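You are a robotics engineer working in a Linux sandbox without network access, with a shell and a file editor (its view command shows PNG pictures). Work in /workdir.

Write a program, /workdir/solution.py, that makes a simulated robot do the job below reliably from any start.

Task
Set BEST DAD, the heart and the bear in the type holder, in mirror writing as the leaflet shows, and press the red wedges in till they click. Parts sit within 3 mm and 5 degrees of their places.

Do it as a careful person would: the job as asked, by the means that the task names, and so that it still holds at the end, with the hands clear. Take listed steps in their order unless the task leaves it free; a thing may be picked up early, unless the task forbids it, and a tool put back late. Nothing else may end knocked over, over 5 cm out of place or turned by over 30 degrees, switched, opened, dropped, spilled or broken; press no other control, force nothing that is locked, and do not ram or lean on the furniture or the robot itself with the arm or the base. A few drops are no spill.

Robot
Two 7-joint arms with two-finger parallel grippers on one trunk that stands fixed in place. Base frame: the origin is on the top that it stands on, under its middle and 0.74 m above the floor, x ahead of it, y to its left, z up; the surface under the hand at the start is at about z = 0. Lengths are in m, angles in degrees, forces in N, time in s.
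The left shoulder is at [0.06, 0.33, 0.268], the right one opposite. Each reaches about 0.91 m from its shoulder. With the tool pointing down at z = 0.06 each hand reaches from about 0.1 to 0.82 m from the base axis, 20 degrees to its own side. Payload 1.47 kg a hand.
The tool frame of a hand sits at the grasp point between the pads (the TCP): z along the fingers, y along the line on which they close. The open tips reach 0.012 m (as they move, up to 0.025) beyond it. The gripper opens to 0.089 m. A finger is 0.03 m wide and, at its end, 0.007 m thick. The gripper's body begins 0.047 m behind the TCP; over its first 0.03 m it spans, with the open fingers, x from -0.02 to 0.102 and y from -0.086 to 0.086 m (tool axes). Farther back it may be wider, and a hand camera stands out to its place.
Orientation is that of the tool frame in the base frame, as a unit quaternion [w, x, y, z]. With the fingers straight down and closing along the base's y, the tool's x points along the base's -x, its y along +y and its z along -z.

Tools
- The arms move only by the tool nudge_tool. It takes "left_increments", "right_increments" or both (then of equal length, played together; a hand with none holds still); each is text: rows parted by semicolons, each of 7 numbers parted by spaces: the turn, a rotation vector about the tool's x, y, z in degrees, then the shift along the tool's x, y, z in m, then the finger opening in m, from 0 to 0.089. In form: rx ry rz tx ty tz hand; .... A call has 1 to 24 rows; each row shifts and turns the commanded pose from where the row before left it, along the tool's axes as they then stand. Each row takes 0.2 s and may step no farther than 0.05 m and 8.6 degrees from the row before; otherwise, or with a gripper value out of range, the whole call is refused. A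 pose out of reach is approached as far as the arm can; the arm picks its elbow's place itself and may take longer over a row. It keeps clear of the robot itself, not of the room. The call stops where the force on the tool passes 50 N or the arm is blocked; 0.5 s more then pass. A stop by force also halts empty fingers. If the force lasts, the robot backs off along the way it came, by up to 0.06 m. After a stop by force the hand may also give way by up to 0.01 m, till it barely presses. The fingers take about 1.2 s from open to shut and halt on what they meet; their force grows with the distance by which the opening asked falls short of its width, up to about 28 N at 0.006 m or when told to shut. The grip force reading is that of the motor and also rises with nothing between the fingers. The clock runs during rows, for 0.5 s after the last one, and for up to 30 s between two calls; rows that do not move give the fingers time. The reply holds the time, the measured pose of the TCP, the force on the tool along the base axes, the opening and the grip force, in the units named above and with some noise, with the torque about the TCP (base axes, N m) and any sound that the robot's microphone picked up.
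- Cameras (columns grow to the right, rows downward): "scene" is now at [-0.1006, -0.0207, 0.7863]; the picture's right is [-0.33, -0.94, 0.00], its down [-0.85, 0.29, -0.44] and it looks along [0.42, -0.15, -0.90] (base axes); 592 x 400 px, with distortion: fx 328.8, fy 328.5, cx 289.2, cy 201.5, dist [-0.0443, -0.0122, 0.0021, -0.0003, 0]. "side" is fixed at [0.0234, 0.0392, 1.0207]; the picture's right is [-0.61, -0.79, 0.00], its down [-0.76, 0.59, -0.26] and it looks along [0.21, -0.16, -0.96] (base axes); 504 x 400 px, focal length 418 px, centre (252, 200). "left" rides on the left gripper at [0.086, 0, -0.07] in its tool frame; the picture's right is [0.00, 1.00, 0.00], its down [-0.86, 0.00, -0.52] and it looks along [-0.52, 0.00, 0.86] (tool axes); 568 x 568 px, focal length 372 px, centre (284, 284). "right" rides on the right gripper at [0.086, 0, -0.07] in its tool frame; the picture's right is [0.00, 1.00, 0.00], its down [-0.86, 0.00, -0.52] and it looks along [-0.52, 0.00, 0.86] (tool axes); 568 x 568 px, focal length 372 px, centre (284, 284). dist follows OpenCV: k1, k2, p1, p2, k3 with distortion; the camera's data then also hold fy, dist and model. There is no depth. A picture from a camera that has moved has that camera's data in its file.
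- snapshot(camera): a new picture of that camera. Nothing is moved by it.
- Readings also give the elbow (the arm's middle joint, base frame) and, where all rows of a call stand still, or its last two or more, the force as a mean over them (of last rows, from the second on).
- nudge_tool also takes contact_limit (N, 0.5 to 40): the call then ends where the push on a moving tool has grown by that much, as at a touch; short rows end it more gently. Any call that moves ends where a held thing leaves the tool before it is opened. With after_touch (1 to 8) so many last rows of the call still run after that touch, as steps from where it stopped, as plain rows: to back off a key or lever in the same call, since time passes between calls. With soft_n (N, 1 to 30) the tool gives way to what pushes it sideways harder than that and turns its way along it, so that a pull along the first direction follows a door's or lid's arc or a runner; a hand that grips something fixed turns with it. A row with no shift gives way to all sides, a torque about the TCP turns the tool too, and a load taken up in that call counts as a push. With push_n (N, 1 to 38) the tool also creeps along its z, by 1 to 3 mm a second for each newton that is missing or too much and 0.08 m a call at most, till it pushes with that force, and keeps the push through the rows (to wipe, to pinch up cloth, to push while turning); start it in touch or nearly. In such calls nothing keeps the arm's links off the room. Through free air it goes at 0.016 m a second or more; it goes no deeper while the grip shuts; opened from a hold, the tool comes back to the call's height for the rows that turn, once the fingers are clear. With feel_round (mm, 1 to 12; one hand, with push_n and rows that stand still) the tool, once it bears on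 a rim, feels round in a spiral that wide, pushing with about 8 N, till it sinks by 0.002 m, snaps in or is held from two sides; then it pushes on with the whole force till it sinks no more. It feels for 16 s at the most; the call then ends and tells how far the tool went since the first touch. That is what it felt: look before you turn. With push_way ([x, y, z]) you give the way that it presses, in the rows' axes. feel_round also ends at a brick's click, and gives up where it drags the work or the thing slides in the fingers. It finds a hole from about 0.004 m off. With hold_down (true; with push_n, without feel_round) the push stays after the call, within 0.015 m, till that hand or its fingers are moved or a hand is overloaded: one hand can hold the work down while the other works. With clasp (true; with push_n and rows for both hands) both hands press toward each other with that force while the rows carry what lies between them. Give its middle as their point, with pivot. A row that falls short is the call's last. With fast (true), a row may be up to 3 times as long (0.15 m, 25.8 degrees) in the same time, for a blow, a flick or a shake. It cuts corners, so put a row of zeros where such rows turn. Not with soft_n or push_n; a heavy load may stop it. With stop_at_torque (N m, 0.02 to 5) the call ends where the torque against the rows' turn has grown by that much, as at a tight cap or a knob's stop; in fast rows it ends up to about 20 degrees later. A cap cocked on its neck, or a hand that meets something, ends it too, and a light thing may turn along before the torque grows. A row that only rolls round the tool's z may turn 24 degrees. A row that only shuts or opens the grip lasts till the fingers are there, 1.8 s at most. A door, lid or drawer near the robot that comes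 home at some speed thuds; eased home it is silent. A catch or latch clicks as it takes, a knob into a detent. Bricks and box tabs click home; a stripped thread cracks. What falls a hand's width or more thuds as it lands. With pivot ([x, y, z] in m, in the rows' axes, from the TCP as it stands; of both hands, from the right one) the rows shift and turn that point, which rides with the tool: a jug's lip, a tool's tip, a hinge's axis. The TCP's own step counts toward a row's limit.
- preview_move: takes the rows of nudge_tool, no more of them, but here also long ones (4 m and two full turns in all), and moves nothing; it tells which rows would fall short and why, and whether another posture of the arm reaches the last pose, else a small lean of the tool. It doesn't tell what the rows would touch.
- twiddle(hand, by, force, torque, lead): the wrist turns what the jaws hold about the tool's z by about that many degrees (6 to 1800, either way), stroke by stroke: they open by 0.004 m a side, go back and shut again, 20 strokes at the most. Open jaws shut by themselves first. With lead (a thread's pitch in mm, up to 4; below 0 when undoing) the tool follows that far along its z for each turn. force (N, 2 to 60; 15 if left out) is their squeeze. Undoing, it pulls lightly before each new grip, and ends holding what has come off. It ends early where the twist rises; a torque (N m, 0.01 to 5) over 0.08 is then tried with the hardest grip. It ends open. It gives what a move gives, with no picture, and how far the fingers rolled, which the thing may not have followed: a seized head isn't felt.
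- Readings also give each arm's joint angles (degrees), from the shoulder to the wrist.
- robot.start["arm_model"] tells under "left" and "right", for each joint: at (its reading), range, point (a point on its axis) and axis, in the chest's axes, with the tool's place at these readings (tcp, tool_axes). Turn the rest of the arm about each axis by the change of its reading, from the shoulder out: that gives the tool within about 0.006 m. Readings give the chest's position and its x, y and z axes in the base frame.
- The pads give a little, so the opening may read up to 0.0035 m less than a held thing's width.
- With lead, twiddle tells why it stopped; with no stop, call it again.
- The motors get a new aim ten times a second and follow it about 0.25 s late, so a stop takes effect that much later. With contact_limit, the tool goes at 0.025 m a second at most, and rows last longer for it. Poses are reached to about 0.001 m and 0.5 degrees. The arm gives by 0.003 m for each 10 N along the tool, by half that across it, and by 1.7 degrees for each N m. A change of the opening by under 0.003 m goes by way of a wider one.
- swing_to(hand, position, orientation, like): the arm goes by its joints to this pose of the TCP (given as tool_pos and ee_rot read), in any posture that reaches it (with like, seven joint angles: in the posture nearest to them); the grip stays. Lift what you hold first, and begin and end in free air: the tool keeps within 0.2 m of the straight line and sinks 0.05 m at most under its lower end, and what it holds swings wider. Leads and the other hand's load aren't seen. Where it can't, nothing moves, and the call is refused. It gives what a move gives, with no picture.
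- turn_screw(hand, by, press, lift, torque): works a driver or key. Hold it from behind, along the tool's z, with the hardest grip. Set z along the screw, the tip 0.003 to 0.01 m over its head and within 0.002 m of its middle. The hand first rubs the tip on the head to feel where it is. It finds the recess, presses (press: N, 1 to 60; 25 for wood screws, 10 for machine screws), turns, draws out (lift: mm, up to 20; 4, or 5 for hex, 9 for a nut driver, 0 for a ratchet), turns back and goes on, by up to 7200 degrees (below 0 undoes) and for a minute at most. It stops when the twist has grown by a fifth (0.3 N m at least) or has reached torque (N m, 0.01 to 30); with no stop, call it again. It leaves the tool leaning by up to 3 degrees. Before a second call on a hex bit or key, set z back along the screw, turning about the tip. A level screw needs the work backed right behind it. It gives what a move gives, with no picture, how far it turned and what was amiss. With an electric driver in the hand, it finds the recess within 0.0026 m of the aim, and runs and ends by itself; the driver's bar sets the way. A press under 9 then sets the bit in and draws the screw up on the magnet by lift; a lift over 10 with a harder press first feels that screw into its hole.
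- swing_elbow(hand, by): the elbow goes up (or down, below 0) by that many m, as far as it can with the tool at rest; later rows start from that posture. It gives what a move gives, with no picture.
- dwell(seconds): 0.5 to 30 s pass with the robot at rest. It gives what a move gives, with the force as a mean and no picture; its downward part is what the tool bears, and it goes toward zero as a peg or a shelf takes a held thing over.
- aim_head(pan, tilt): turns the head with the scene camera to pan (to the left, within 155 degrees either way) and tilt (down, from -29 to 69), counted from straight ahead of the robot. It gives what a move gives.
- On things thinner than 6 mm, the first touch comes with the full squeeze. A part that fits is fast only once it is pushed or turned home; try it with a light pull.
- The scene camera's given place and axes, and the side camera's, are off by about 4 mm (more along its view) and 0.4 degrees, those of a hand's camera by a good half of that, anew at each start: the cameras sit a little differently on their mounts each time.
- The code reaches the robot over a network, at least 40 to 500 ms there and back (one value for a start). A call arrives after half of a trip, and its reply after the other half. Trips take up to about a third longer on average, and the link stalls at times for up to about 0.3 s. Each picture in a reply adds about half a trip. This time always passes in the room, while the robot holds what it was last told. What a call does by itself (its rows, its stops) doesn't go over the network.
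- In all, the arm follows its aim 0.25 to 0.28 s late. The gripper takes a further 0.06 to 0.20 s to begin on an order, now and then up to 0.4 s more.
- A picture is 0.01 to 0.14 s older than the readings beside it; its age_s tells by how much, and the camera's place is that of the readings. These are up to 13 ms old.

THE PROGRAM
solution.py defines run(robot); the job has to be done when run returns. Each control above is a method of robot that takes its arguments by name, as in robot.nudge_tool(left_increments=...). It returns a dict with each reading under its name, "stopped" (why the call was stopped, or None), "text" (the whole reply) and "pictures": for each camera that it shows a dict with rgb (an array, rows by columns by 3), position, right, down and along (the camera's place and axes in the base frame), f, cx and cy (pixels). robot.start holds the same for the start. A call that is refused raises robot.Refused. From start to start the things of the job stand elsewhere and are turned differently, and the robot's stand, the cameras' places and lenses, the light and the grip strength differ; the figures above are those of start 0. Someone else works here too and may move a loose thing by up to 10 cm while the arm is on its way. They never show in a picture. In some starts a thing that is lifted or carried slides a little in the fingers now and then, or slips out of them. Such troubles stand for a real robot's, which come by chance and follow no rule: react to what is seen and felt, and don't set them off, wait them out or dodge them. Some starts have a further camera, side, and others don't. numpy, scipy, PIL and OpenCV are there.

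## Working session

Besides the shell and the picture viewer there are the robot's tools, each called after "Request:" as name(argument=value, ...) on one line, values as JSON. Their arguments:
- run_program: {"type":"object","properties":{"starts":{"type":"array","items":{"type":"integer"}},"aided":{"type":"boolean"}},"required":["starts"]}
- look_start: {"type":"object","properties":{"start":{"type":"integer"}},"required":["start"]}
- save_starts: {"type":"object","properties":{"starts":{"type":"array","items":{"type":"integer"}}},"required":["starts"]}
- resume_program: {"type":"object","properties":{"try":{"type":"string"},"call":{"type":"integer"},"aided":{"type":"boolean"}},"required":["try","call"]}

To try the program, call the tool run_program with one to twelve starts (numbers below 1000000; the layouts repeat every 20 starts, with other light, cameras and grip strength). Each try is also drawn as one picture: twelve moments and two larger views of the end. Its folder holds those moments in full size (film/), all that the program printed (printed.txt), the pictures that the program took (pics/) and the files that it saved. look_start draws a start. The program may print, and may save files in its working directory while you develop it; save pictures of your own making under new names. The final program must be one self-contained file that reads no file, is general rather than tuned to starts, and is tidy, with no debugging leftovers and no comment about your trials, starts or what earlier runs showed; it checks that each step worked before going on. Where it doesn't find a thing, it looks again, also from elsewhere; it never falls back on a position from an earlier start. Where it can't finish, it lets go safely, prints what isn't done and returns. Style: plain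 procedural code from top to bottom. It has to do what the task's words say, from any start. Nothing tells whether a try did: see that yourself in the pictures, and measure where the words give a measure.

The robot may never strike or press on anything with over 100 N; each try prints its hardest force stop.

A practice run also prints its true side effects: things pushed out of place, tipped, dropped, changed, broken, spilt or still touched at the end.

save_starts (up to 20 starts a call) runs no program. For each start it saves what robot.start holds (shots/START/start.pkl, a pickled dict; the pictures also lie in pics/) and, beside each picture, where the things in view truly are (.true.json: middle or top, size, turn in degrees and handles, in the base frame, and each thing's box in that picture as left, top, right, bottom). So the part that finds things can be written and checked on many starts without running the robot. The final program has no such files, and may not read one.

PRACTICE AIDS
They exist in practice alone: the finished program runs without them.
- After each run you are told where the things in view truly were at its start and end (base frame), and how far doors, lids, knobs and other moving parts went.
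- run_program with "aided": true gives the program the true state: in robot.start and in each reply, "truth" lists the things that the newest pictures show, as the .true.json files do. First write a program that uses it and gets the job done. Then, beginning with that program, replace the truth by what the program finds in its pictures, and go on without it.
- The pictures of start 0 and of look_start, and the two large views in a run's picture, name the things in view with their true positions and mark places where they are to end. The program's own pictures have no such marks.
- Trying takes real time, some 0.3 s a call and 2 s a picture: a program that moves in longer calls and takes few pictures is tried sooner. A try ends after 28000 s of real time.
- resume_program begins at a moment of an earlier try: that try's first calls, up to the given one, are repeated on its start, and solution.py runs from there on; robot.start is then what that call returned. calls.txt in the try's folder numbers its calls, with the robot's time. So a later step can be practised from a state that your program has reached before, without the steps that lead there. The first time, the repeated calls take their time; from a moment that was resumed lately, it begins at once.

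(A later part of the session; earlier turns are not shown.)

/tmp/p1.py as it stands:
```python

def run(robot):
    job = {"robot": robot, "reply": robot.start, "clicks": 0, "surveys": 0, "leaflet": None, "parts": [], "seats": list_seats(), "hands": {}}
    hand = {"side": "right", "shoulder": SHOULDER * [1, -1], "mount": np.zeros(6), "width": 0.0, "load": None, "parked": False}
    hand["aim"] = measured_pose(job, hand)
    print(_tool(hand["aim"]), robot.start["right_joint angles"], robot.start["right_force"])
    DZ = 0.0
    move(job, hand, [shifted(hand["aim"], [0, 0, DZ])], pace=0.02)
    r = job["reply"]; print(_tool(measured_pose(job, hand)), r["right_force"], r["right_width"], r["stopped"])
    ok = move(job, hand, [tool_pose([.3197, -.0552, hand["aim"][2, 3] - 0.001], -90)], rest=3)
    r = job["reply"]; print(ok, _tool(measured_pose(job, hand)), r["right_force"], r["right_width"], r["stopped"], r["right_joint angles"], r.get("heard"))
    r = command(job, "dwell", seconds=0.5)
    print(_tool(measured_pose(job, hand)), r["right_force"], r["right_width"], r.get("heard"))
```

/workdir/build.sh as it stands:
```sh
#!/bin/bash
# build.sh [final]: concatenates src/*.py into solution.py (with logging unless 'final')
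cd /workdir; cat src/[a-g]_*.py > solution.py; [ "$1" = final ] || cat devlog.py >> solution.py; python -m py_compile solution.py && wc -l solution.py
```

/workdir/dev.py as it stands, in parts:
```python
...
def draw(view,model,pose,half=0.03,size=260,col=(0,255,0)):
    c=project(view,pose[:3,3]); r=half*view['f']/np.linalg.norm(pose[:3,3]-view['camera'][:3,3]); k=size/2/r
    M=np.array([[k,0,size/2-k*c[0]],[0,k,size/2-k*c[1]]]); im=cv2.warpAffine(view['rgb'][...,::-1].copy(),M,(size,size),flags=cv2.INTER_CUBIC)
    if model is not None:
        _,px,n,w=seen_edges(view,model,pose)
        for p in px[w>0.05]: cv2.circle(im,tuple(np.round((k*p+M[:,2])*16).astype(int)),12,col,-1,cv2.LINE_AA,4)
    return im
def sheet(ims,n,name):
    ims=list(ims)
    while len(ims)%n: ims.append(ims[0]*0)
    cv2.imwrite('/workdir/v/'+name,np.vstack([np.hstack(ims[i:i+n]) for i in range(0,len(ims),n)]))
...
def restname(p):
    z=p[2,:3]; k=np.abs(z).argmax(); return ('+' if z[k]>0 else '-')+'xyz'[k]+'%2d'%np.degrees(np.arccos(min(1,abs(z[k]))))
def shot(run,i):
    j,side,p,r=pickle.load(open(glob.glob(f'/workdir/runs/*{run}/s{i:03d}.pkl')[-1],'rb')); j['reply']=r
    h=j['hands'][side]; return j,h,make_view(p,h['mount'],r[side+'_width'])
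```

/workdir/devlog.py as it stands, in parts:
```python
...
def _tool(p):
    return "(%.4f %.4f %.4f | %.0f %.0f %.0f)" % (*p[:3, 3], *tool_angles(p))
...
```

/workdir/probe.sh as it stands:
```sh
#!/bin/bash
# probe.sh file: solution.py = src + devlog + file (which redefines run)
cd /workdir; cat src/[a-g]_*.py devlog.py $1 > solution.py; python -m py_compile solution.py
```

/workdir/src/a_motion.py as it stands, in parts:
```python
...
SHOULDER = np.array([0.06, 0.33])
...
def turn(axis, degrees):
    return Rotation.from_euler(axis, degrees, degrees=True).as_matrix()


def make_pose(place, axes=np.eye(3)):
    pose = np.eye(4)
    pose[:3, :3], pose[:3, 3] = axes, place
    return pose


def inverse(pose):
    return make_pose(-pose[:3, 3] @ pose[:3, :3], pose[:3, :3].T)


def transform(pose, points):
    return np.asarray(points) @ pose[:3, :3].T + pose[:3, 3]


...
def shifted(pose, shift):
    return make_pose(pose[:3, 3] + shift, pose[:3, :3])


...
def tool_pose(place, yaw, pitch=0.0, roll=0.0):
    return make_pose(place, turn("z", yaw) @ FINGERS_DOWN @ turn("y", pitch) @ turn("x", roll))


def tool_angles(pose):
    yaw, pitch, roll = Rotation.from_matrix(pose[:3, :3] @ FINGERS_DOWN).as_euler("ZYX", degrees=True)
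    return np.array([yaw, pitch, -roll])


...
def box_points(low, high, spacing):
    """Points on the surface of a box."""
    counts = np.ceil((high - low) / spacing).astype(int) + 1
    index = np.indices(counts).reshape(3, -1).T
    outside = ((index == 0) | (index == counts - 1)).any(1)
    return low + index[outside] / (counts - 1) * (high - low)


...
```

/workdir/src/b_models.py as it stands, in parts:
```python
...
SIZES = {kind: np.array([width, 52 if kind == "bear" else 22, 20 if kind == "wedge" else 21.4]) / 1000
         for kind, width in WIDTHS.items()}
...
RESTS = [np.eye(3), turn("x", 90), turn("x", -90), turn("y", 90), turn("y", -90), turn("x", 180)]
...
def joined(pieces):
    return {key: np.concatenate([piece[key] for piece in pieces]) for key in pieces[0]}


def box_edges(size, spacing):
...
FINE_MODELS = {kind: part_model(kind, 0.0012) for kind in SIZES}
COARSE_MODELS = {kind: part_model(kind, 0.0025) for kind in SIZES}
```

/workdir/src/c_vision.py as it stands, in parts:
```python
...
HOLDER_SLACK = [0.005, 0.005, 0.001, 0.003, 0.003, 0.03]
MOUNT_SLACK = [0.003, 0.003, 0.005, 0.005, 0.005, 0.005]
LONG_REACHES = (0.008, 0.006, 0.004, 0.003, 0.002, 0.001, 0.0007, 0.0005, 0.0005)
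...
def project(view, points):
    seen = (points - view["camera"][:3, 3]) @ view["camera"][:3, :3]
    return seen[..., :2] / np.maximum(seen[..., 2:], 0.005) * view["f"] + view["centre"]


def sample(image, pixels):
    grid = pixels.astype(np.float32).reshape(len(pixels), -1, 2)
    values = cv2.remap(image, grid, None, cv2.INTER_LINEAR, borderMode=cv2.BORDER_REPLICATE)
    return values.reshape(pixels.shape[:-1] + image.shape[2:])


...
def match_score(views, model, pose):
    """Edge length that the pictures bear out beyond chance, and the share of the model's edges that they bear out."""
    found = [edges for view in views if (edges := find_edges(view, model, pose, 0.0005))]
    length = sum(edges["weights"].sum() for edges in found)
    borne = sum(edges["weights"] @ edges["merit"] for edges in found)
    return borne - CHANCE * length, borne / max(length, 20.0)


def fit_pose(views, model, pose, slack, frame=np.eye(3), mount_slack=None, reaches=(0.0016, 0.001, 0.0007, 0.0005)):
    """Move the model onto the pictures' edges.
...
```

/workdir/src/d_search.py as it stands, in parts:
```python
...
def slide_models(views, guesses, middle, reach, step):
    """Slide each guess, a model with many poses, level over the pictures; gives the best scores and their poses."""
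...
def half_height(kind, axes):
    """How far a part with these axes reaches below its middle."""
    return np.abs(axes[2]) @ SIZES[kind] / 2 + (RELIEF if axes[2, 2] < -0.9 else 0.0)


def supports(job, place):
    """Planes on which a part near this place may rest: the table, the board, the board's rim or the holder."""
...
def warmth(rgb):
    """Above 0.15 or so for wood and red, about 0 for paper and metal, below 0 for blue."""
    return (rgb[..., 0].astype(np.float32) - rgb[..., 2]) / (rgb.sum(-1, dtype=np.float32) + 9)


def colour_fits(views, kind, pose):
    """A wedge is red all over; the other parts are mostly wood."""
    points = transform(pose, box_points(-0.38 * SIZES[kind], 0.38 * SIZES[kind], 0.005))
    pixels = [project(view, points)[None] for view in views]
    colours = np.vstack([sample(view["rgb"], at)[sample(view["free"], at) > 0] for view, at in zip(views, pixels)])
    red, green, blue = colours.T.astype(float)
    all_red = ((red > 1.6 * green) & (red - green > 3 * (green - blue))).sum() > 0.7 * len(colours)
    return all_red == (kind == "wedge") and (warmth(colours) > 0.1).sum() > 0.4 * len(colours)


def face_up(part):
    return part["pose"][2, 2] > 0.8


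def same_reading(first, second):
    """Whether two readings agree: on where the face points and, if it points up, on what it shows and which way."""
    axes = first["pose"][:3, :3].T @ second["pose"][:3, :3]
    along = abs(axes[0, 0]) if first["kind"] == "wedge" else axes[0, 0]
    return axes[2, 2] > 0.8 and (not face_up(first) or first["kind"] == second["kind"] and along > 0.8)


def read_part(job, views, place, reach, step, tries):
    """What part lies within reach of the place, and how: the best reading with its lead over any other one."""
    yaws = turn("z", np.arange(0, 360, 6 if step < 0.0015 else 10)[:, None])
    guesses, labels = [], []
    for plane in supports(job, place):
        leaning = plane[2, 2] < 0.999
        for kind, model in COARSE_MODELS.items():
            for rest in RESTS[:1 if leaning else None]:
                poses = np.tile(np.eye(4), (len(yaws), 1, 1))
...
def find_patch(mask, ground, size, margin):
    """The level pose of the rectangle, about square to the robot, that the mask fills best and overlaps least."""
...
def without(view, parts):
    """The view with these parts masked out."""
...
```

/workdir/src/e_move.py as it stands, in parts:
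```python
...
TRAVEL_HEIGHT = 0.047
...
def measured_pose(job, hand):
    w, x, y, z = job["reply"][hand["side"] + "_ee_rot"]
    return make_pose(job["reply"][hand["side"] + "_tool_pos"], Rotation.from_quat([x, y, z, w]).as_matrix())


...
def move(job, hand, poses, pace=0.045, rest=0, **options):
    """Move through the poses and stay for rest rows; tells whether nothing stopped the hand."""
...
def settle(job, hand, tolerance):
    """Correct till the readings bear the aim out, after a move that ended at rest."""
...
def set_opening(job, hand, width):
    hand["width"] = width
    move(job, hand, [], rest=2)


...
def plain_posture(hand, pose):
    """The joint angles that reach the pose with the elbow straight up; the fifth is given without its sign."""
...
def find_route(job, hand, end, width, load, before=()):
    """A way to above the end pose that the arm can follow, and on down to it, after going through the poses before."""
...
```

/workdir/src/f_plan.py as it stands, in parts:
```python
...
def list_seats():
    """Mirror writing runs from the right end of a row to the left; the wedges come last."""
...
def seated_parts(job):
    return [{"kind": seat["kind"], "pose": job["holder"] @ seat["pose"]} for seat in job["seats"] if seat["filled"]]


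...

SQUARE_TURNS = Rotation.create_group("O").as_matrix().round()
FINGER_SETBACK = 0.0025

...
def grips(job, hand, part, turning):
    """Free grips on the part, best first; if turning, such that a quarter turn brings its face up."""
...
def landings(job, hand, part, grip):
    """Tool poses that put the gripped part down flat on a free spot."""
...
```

Request:
resume_program(try="013_start42", call=781)

```text
start 42: the program ran to its end; ended at 1157 s after 3 calls; force stops 0; side effects: none; picture: runs/015_start42/film.png
truly, at the start (base frame, m): wood type letter middle [0.424, 0.017, 0.02], turned -70.0 degrees; wood type letter middle [0.35, 0.089, 0.02], turned 50.0 degrees; wood type letter middle [0.405, -0.111, 0.02], turned 14.0 degrees; wood type letter middle [0.223, 0.164, 0.009], turned -46.0 degrees; wood type letter middle [0.216, -0.043, 0.02], turned 149.0 degrees; wood type letter middle [0.178, -0.255, 0.011], turned -64.0 degrees; wood type letter middle [0.154, -0.134, 0.011], turned 42.0 degrees; heart block middle [0.245, -0.374, 0.011], turned 141.0 degrees; bear block middle [0.378, -0.281, 0.02], turned -133.0 degrees; locking wedge middle [0.178, 0.054, 0.01], turned 157.0 degrees; locking wedge middle [0.377, -0.371, 0.01], turned -104.0 degrees; locking wedge middle [0.22, 0.019, 0.019], turned 115.0 degrees; type holder middle [0.32, -0.1, 0.017], turned -90.0 degrees; setting board middle [0.32, -0.1, 0.008], turned -90.0 degrees; type leaflet middle [0.584, -0.048, 0.133], turned -85.0 degrees
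truly, at the end (base frame, m): wood type letter middle [0.341, -0.175, 0.025], turned -89.0 degrees; wood type letter middle [0.341, -0.155, 0.025], turned -89.0 degrees; wood type letter middle [0.341, -0.139, 0.025], turned -89.0 degrees; wood type letter middle [0.341, -0.111, 0.027], turned -90.0 degrees; wood type letter middle [0.299, -0.136, 0.025], turned -90.0 degrees; wood type letter middle [0.299, -0.156, 0.025], turned -90.0 degrees; wood type letter middle [0.299, -0.176, 0.025], turned -90.0 degrees; heart block middle [0.299, -0.115, 0.025], turned -88.0 degrees; bear block middle [0.336, -0.091, 0.044], turned -90.0 degrees; locking wedge middle [0.178, 0.054, 0.01], turned 157.0 degrees; locking wedge middle [0.377, -0.371, 0.01], turned -104.0 degrees; locking wedge middle [0.22, 0.019, 0.019], turned 115.0 degrees; type holder middle [0.32, -0.1, 0.017], turned -90.0 degrees; setting board middle [0.32, -0.1, 0.008], turned -90.0 degrees; type leaflet middle [0.584, -0.048, 0.133], turned -85.0 degrees; guest towel middle [0.447, 0.449, 0.023], its own corners [[0.572, 0.478, 0.001], [0.459, 0.49, 0.004], [0.301, 0.506, 0.003], [0.434, 0.406, 0.017]], 18% lying open
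(0.3791 -0.2820 0.0810 | -134 0 -0) [14.1, -12.8, -6.0, 158.1, -2.0, 34.2, -36.5] [0.1, 0.6, 0.0]
(0.3790 -0.2821 0.0809 | -134 0 -0) [1.1, 0.0, -0.3] 0.0522 None
False (0.3211 -0.0600 0.0813 | -91 -0 -0) [-0.4, 0.0, 0.3] 0.0001 stopped in row 9 (right hand): the held thing left the tool; the commanded pose is now the measured one [34.6, -2.6, 11.5, 147.3, 0.5, 35.4, -43.3] None
(0.3212 -0.0602 0.0814 | -91 -0 -0) [0.3, 0.5, 0.6] 0.0001 None
```

```bash
cd /workdir && sed -i 's/-90)\], rest=3)/-90)], rest=3, pace=0.02)/' /tmp/p1.py && grep -n "pace=0.02" /tmp/p1.py && ./probe.sh /tmp/p1.py
```

```text
8:    move(job, hand, [shifted(hand["aim"], [0, 0, DZ])], pace=0.02)
10:    ok = move(job, hand, [tool_pose([.3197, -.0552, hand["aim"][2, 3] - 0.001], -90)], rest=3, pace=0.02)
```

Request:
resume_program(try="013_start42", call=781)

```text
start 42: the program ran to its end; ended at 1157 s after 3 calls; force stops 0; side effects: none; picture: runs/016_start42/film.png
truly, at the start (base frame, m): wood type letter middle [0.424, 0.017, 0.02], turned -70.0 degrees; wood type letter middle [0.35, 0.089, 0.02], turned 50.0 degrees; wood type letter middle [0.405, -0.111, 0.02], turned 14.0 degrees; wood type letter middle [0.223, 0.164, 0.009], turned -46.0 degrees; wood type letter middle [0.216, -0.043, 0.02], turned 149.0 degrees; wood type letter middle [0.178, -0.255, 0.011], turned -64.0 degrees; wood type letter middle [0.154, -0.134, 0.011], turned 42.0 degrees; heart block middle [0.245, -0.374, 0.011], turned 141.0 degrees; bear block middle [0.378, -0.281, 0.02], turned -133.0 degrees; locking wedge middle [0.178, 0.054, 0.01], turned 157.0 degrees; locking wedge middle [0.377, -0.371, 0.01], turned -104.0 degrees; locking wedge middle [0.22, 0.019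, 0.019], turned 115.0 degrees; type holder middle [0.32, -0.1, 0.017], turned -90.0 degrees; setting board middle [0.32, -0.1, 0.008], turned -90.0 degrees; type leaflet middle [0.584, -0.048, 0.133], turned -85.0 degrees
truly, at the end (base frame, m): wood type letter middle [0.341, -0.176, 0.025], turned -90.0 degrees; wood type letter middle [0.34, -0.159, 0.025], turned -90.0 degrees; wood type letter middle [0.341, -0.124, 0.025], turned -90.0 degrees; wood type letter middle [0.341, -0.108, 0.025], turned -90.0 degrees; wood type letter middle [0.299, -0.136, 0.025], turned -90.0 degrees; wood type letter middle [0.299, -0.156, 0.025], turned -90.0 degrees; wood type letter middle [0.299, -0.176, 0.025], turned -90.0 degrees; heart block middle [0.299, -0.116, 0.025], turned -91.0 degrees; bear block middle [0.374, -0.154, 0.036], turned -123.0 degrees; locking wedge middle [0.178, 0.054, 0.01], turned 157.0 degrees; locking wedge middle [0.377, -0.371, 0.01], turned -104.0 degrees; locking wedge middle [0.22, 0.019, 0.019], turned 115.0 degrees; type holder middle [0.32, -0.1, 0.017], turned -90.0 degrees; setting board middle [0.32, -0.1, 0.008], turned -90.0 degrees; type leaflet middle [0.584, -0.048, 0.133], turned -85.0 degrees; guest towel middle [0.447, 0.449, 0.023], its own corners [[0.572, 0.478, 0.001], [0.459, 0.49, 0.004], [0.301, 0.506, 0.003], [0.434, 0.406, 0.017]], 18% lying open
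(0.3791 -0.2820 0.0810 | -134 0 -0) [14.1, -12.8, -6.0, 158.1, -2.0, 34.2, -36.5] [0.1, 0.6, 0.0]
(0.3790 -0.2821 0.0809 | -134 0 -0) [1.1, 0.0, -0.3] 0.0522 None
False (0.3412 -0.1254 0.0853 | -104 0 -0) [-0.2, -0.2, 0.3] 0.0001 stopped in row 11 (right hand): the held thing left the tool; the commanded pose is now the measured one [29.6, -8.6, 6.7, 153.1, 1.6, 35.1, -40.8] None
(0.3416 -0.1258 0.0854 | -104 0 -0) [0.2, -0.1, -0.5] 0.0001 None
```

```bash
cd /workdir && cat > /tmp/p2.py <<'E'

def run(robot):
    job = {"robot": robot, "reply": robot.start, "clicks": 0, "surveys": 0, "leaflet": None, "parts": [], "seats": list_seats(), "hands": {}}
    hand = {"side": "right", "shoulder": SHOULDER * [1, -1], "mount": np.zeros(6), "width": 0.0, "load": None, "parked": False}
    hand["aim"] = start = measured_pose(job, hand)
    move(job, hand, [shifted(start, [0, 0, -0.036])], pace=0.005, rest=2)
    set_opening(job, hand, 0.064)
    move(job, hand, [start], pace=0.02, rest=2)
    set_opening(job, hand, 0.0)
    z = 0.0365 + 0.004 + 0.0245
    for pace in (0.02, 0.045):
        move(job, hand, [tool_pose([.379, -.282, z], -134)], pace=0.02, rest=3); settle(job, hand, 0.0005)
        ok = move(job, hand, [tool_pose([.3197, -.0552, z], -90)], rest=3, pace=pace)
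        r = job["reply"]; print(pace, ok, _tool(measured_pose(job, hand)), r["right_force"], r["right_width"], r["stopped"])
        move(job, hand, [shifted(hand["aim"], [0, 0, 0.04]), shifted(start, [0, 0, 0.03])], rest=2)
E
./probe.sh /tmp/p2.py
```

```text
(no output)
```

Request:
resume_program(try="013_start42", call=781)

```text
start 42: the program ran to its end; ended at 1184 s after 13 calls; force stops 0; side effects: none; picture: runs/017_start42/film.png
truly, at the start (base frame, m): wood type letter middle [0.424, 0.017, 0.02], turned -70.0 degrees; wood type letter middle [0.35, 0.089, 0.02], turned 50.0 degrees; wood type letter middle [0.405, -0.111, 0.02], turned 14.0 degrees; wood type letter middle [0.223, 0.164, 0.009], turned -46.0 degrees; wood type letter middle [0.216, -0.043, 0.02], turned 149.0 degrees; wood type letter middle [0.178, -0.255, 0.011], turned -64.0 degrees; wood type letter middle [0.154, -0.134, 0.011], turned 42.0 degrees; heart block middle [0.245, -0.374, 0.011], turned 141.0 degrees; bear block middle [0.378, -0.281, 0.02], turned -133.0 degrees; locking wedge middle [0.178, 0.054, 0.01], turned 157.0 degrees; locking wedge middle [0.377, -0.371, 0.01], turned -104.0 degrees; locking wedge middle [0.22, 0.019, 0.019], turned 115.0 degrees; type holder middle [0.32, -0.1, 0.017], turned -90.0 degrees; setting board middle [0.32, -0.1, 0.008], turned -90.0 degrees; type leaflet middle [0.584, -0.048, 0.133], turned -85.0 degrees
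truly, at the end (base frame, m): wood type letter middle [0.341, -0.176, 0.025], turned -90.0 degrees; wood type letter middle [0.341, -0.159, 0.025], turned -90.0 degrees; wood type letter middle [0.341, -0.144, 0.025], turned -90.0 degrees; wood type letter middle [0.341, -0.127, 0.025], turned -91.0 degrees; wood type letter middle [0.299, -0.136, 0.025], turned -90.0 degrees; wood type letter middle [0.299, -0.156, 0.025], turned -90.0 degrees; wood type letter middle [0.299, -0.176, 0.025], turned -90.0 degrees; heart block middle [0.299, -0.116, 0.025], turned -91.0 degrees; bear block middle [0.379, -0.282, 0.02], turned -134.0 degrees; locking wedge middle [0.178, 0.054, 0.01], turned 157.0 degrees; locking wedge middle [0.377, -0.371, 0.01], turned -104.0 degrees; locking wedge middle [0.22, 0.019, 0.019], turned 115.0 degrees; type holder middle [0.32, -0.1, 0.017], turned -90.0 degrees; setting board middle [0.32, -0.1, 0.008], turned -90.0 degrees; type leaflet middle [0.584, -0.048, 0.133], turned -85.0 degrees; guest towel middle [0.447, 0.449, 0.023], its own corners [[0.572, 0.478, 0.001], [0.459, 0.49, 0.004], [0.301, 0.506, 0.003], [0.434, 0.406, 0.017]], 18% lying open
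0.02 True (0.3196 -0.0538 0.0645 | -90 0 -0) [-0.2, -0.3, -0.9] 0.0 None
0.045 True (0.3198 -0.0545 0.0653 | -90 0 0) [0.5, 0.4, -0.1] 0.0 None
```

```bash
cd /workdir && ./build.sh && mkdir -p bak && cp -r src bak/src_013
python - <<'E'
exec(open('/workdir/dev.py').read())
class R:
    def preview_move(s,**k): return {'text':'every row is in reach'}
for i in (42,56):
    job,hand,view=shot('013_start42',i); job['robot']=R()
    part=min(job['parts'],key=lambda p:np.linalg.norm(p['pose'][:2,3]-[.245,-.373]))
    seat=[s for s in job['seats'] if s['kind']=='heart'][0]
    print(i,hand['side'],tool_angles(hand['aim']),hand['aim'][:3,3],part['kind'],restname(part['pose']), transform(inverse(job["board"]), part["pose"][:3, 3]))
    for t in (True,False):
        G=grips(job,hand,part,t); print(' turning',t,len(G))
        for g in G[:10]: print('   ',tool_angles(g['tool']),plain_posture(hand,g['tool']),find_route(job,hand,g['tool'],g['width'],None) is not None, len(list(islice(landings(job,hand,part,g),30))))
E
sed -n '/^def read_part/,/^def find_furn/p' src/d_search.py | tail -26 | head -12
```

```text
1544 solution.py
42 right [ 90. -15.  -0.] [ 0.25 -0.39  0.07] heart -y 0 [ 0.27 -0.07  0.01]
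 turning True 0
 turning False 0
56 right [ 90. -15.  -0.] [ 0.25 -0.39  0.07] heart +y 0 [ 0.27 -0.07  0.01]
 turning True 0
 turning False 5
    [50.51 27.92 -0.1 ] [  4.86 -15.32   0.   168.64  25.8   50.06 155.15] True 30
    [140.5  -28.09   0.09] [-21.7   -8.86   0.   161.83  10.3   54.39   9.78] True 30
    [-129.49  -27.92    0.1 ] [  4.86 -15.32   0.   168.64  25.8   50.06 -24.85] True 30
    [-129.62   42.08    0.12] [ -58.62  -15.56    0.    177.56   55.26   50.37 -157.59] False 30
    [-129.62   42.08    0.12] [ -58.62  -15.56    0.    177.56   55.26   50.37 -157.59] False 30
            break
    if not readings:
        return None
    best = max(readings, key=lambda reading: reading["score"])
    best["lead"] = best["score"] - max([0] + [other["score"] for other in readings if not same_reading(best, other)])
    return best


def find_patch(mask, ground, size, margin):
    """The level pose of the rectangle, about square to the robot, that the mask fills best and overlaps least."""
    step, centre = ground[0, 1, 0] - ground[0, 0, 0], (mask.shape[1] // 2, mask.shape[0] // 2)
    inner, outer = (tuple(2 * np.round(extent[::-1] / step / 2).astype(int) + 1) for extent in (size, size + 2 * margin))
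```

```bash
cd /workdir && python - <<'E'
exec(open('/workdir/dev.py').read())
for i in (42,56):
    job,hand,view=shot('013_start42',i)
    print(i)
    for p in job['parts']: print('  ',p['kind'],restname(p['pose']),np.round(p['pose'][:3,3]*1000),round(p['score']),round(p['share'],2))
E
for r in 40 42 48 52; do echo == $r; awk '/found/{n++; if($9+0<100 || 1) s=s" "$3"/"$11"/"$13} !/found/{if(n)print n,s; n=0; s=""}' runs/013_start$r/log.txt | head -4; done; grep -m3 found runs/013_start42/log.txt
```

```text
42
   bear +z 0 [ 377. -282.   20.] 138 0.5
   wedge +z 0 [221.  21.  19.] 136 0.56
   wedge +z 0 [177.  55.   9.] 104 0.48
   wedge +z 0 [ 377. -371.    9.] 77 0.45
   heart -y 0 [ 246. -374.   11.] 109 0.68
   E -z 0 [ 239. -351.   21.] 21 0.41
56
   bear +z 0 [ 378. -281.   19.] 141 0.5
   heart +y 0 [ 246. -374.   11.] 48 0.67
   wedge +z 0 [220.  20.  19.] 68 0.41
   wedge +z 0 [ 374. -371.   10.] 59 0.39
   wedge +x 0 [177.  55.   9.] 44 0.4
== 40
13  bear/236/0.67 D/205/0.72 A/185/0.69 D/184/0.64 wedge/171/0.62 heart/165/0.70 T/157/0.70 S/154/0.66 wedge/125/0.52 wedge/95/0.54 B/91/0.66 E/50/0.71 bear/23/0.41
== 42
13  B/160/0.60 S/157/0.62 A/150/0.57 bear/138/0.50 wedge/136/0.56 E/134/0.53 D/129/0.52 D/120/0.50 wedge/104/0.48 B/79/0.62 wedge/77/0.45 A/72/0.58 E/21/0.41
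5  bear/141/0.50 A/70/0.54 wedge/68/0.41 wedge/59/0.39 wedge/44/0.40
4  bear/215/0.66 wedge/79/0.43 wedge/65/0.42 wedge/45/0.38
4  bear/171/0.58 wedge/77/0.53 wedge/65/0.60 wedge/46/0.44
== 48
13  D/194/0.69 bear/191/0.59 A/171/0.61 E/147/0.60 wedge/130/0.56 wedge/122/0.55 D/119/0.52 S/115/0.68 B/109/0.72 T/100/0.53 heart/89/0.50 wedge/84/0.63 bear/48/0.44
10  bear/235/0.65 D/180/0.65 D/146/0.64 heart/136/0.61 T/134/0.64 wedge/112/0.74 S/107/0.66 A/88/0.62 wedge/57/0.75 wedge/54/0.71
== 52
12  B/183/0.62 T/175/0.67 A/173/0.62 D/165/0.59 wedge/148/0.56 E/136/0.59 wedge/133/0.54 bear/124/0.62 wedge/124/0.51 D/122/0.53 heart/95/0.52 S/65/0.41
 110.3   found B +z0 (0.4237 0.0161 0.0207) yaw -69.3 sc 160 sh 0.60 lead 49
 110.3   found S +z0 (0.4052 -0.1114 0.0190) yaw 14.0 sc 157 sh 0.62 lead 43
 110.3   found A +z0 (0.1776 -0.2542 0.0119) yaw -64.9 sc 150 sh 0.57 lead 63
```

```bash
cd /workdir && python - <<'E'
import re
p='src/d_search.py'; s=open(p).read()
a=s.index('def read_part('); b=s.index('def find_patch(')
new='''def resting_poses(kind, axes, foot):
    """Poses of a part with each of these axes, standing on the height of foot and right over it."""
    poses = np.tile(np.eye(4), (len(axes), 1, 1))
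    poses[:, :3, :3], poses[:, :3, 3] = axes, foot
    poses[:, 2, 3] += [half_height(kind, turned) for turned in axes]
    return poses


def best_reading(views, peaks, tries):
    """Fit the likeliest guesses (score, kind, whether it leans, pose); gives the best with its lead over any other."""
    readings = []
    for _, kind, leaning, pose in sorted(peaks, key=lambda peak: -peak[0]):
        if not colour_fits(views, kind, pose):
            continue
        pose, _ = fit_pose(views, FINE_MODELS[kind], pose, LEANING_SLACK if leaning else RESTING_SLACK)
        score, share = match_score(views, FINE_MODELS[kind], pose)
        readings.append({"kind": kind, "pose": pose, "score": score * (0.85 if leaning else 1), "share": share})
        if len(readings) == tries:
            break
    if not readings:
        return None
    best = max(readings, key=lambda reading: reading["score"])
    best["lead"] = best["score"] - max([0] + [other["score"] for other in readings if not same_reading(best, other)])
    return best


def read_part(job, views, place, reach, step, tries):
    """What part rests on one of its sides within reach of the place, and how."""
    yaws = turn("z", np.arange(0, 360, 6 if step < 0.0015 else 10)[:, None])
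    guesses, labels = [], []
    for plane in supports(job, place):
        leaning = plane[2, 2] < 0.999
        for kind, model in COARSE_MODELS.items():
            for rest in RESTS[:1 if leaning else None]:
                poses = np.tile(np.eye(4), (len(yaws), 1, 1))
                poses[:, :3, :3] = plane[:3, :3] @ yaws @ rest
                poses[:, :3, 3] = plane[:3, 3] + [0, 0, half_height(kind, rest) / plane[2, 2]]
                guesses.append((model, poses))
                labels.append((kind, leaning))
    peaks = []
    for label, (scores, poses) in zip(labels, slide_models(views, guesses, np.array([*place[:2], 0.02]), reach, step)):
        tops = np.flatnonzero((scores >= np.roll(scores, 1)) & (scores > np.roll(scores, -1)))
        tops = tops[tops < len(yaws) // 2] if label[0] == "wedge" and poses[0, 2, 2] ** 2 > 0.999 else tops
        peaks += [(scores[index], *label, poses[index]) for index in tops]
    return best_reading(views, peaks, tries)


def read_askew(views, place, feet):
    """The same for a part that lies anyhow, its lowest corner at one of these heights: a plain block is found first."""
    middle, blocks = np.array([*place[:2], np.mean(feet) + 0.012]), []
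    guesses = [(kind, resting_poses(kind, ANY_TURNS, [*place[:2], foot])) for kind in PLAIN_MODELS for foot in feet]
    results = slide_models(views, [(PLAIN_MODELS[kind], poses) for kind, poses in guesses], middle, 0.016, 0.002)
    for kind in PLAIN_MODELS:
        scores, poses = (np.concatenate(pieces) for pieces in
                         zip(*(result for result, guess in zip(results, guesses) if guess[0] == kind)))
        likely = (pose for pose in poses[np.argsort(-scores)[:600]] if wooden_share(views, kind, pose) > 0.6)
        fits = [fit_pose(views, PLAIN_MODELS[kind], pose, LEANING_SLACK, reaches=LONG_REACHES[3:])[0]
                for pose in islice(likely, 25)]
        blocks += sorted(fits, key=lambda pose: -match_score(views, PLAIN_MODELS[kind], pose)[0])[:3]
    if not blocks:
        return None
    poses = np.array([block @ make_pose([0, 0, 0], axes) for block in blocks for axes in SQUARE_TURNS])
    results = slide_models(views, [(model, poses) for model in COARSE_MODELS.values()], middle, 0.002, 0.001)
    return best_reading(views, [(score, kind, True, pose) for kind, result in zip(COARSE_MODELS, results)
                                for score, pose in zip(*result)], 40)


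'''
s=s[:a]+new+s[b:]
a=s.index('def colour_fits('); b=s.index('def face_up(')
s=s[:a]+'''def colours_of(views, kind, pose):
    points = transform(pose, box_points(-0.38 * SIZES[kind], 0.38 * SIZES[kind], 0.005))
    pixels = [project(view, points)[None] for view in views]
    return np.vstack([sample(view["rgb"], at)[sample(view["free"], at) > 0] for view, at in zip(views, pixels)])


def wooden_share(views, kind, pose):
    colours = colours_of(views, kind, pose)
    return (warmth(colours) > 0.1).sum() / max(len(colours), 1)


def colour_fits(views, kind, pose):
    """A wedge is red all over; the other parts are mostly wood."""
    red, green, blue = colours_of(views, kind, pose).T.astype(float)
    all_red = ((red > 1.6 * green) & (red - green > 3 * (green - blue))).sum() > 0.7 * len(red)
    return all_red == (kind == "wedge") and wooden_share(views, kind, pose) > 0.4


'''+s[b:]
open(p,'w').write(s)
p='src/c_vision.py'; s=open(p).read()
s=s.replace('MOUNT_SLACK =','RESTING_SLACK = [0.002, 0.002, 0.0003, 0.004, 0.004, 0.1]\nLEANING_SLACK = [0.002, 0.002, 0.002, 0.08, 0.08, 0.1]\nMOUNT_SLACK =',1)
open(p,'w').write(s)
p='src/b_models.py'; s=open(p).read()
s+='''PLAIN_MODELS = {kind: joined(box_edges(SIZES[kind], SIZES[kind][1] / 6)) for kind in ("E", "heart", "bear")}
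SQUARE_TURNS = Rotation.create_group("O").as_matrix().round()
ANY_TURNS = Rotation.random(1200, 0).as_matrix()
'''
open(p,'w').write(s)
p='src/f_plan.py'; s=open(p).read()
s=s.replace('SQUARE_TURNS = Rotation.create_group("O").as_matrix().round()\n','')
open(p,'w').write(s)
E
cat > /tmp/t9.py <<'E'
exec(open('/workdir/dev.py').read())
ims=[]
for pics in ((95,96),(88,89),(89,90),(87,),(95,),(88,89,90)):
    V=[]
    for i in pics:
        job,hand,view=shot('013_start42',i)
        known=[p for p in seated_parts(job) if p['kind'] not in ('heart',)]
        V.append(without(view,known))
    place=np.array([.304,-.110,.02])
    t=time.time(); r0=read_part(job,V,place,0.022,0.002,10); t1=time.time()
    r=read_askew(V,place,np.arange(0.009,0.037,0.003)); t2=time.time()
    for q in (r0,r): print(pics,q['kind'],restname(q['pose']),q['pose'][:3,3]*1000,'sc %.0f sh %.2f lead %.0f'%(q['score'],q['share'],q['lead']),'%.1f %.1f'%(t1-t,t2-t1))
    ims.append(draw(V[0],FINE_MODELS[r['kind']],r['pose'],size=200))
sheet(ims,6,'a.png')
E
python /tmp/t9.py
```

```text
(95, 96) heart +y 0 [ 294.69 -116.06   24.48] sc 1 sh 0.26 lead 1 3.6 8.5
(95, 96) A +y40 [ 299.39 -116.4    28.11] sc 51 sh 0.70 lead 1 3.6 8.5
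(88, 89) A -y 0 [ 304.16 -116.32   24.52] sc 18 sh 0.39 lead 0 3.3 9.0
(88, 89) A -z38 [ 298.48 -103.35   21.12] sc 30 sh 0.41 lead 1 3.3 9.0
(89, 90) bear -x 0 [ 300.03 -111.95   28.84] sc 0 sh 0.25 lead 0 3.0 7.9
(89, 90) heart +y42 [ 299.13 -115.64   28.46] sc 69 sh 0.61 lead 12 3.0 7.9
(87,) bear -x 0 [ 302.21 -112.51   29.07] sc 15 sh 0.48 lead 0 1.5 2.9
(87,) heart +y42 [ 298.83 -115.77   27.19] sc 42 sh 0.68 lead 11 1.5 2.9
(95,) B -z 0 [296.48 -92.32  48.65] sc 4 sh 0.30 lead 0 0.9 3.8
(95,) heart +z44 [ 299.52 -116.44   27.24] sc 37 sh 0.69 lead 2 0.9 3.8
(88, 89, 90) D -y 0 [ 304.43 -115.77   19.74] sc 24 sh 0.38 lead 12 2.4 7.6
(88, 89, 90) heart +y42 [ 299.02 -115.69   27.79] sc 106 sh 0.60 lead 33 2.4 7.6
```

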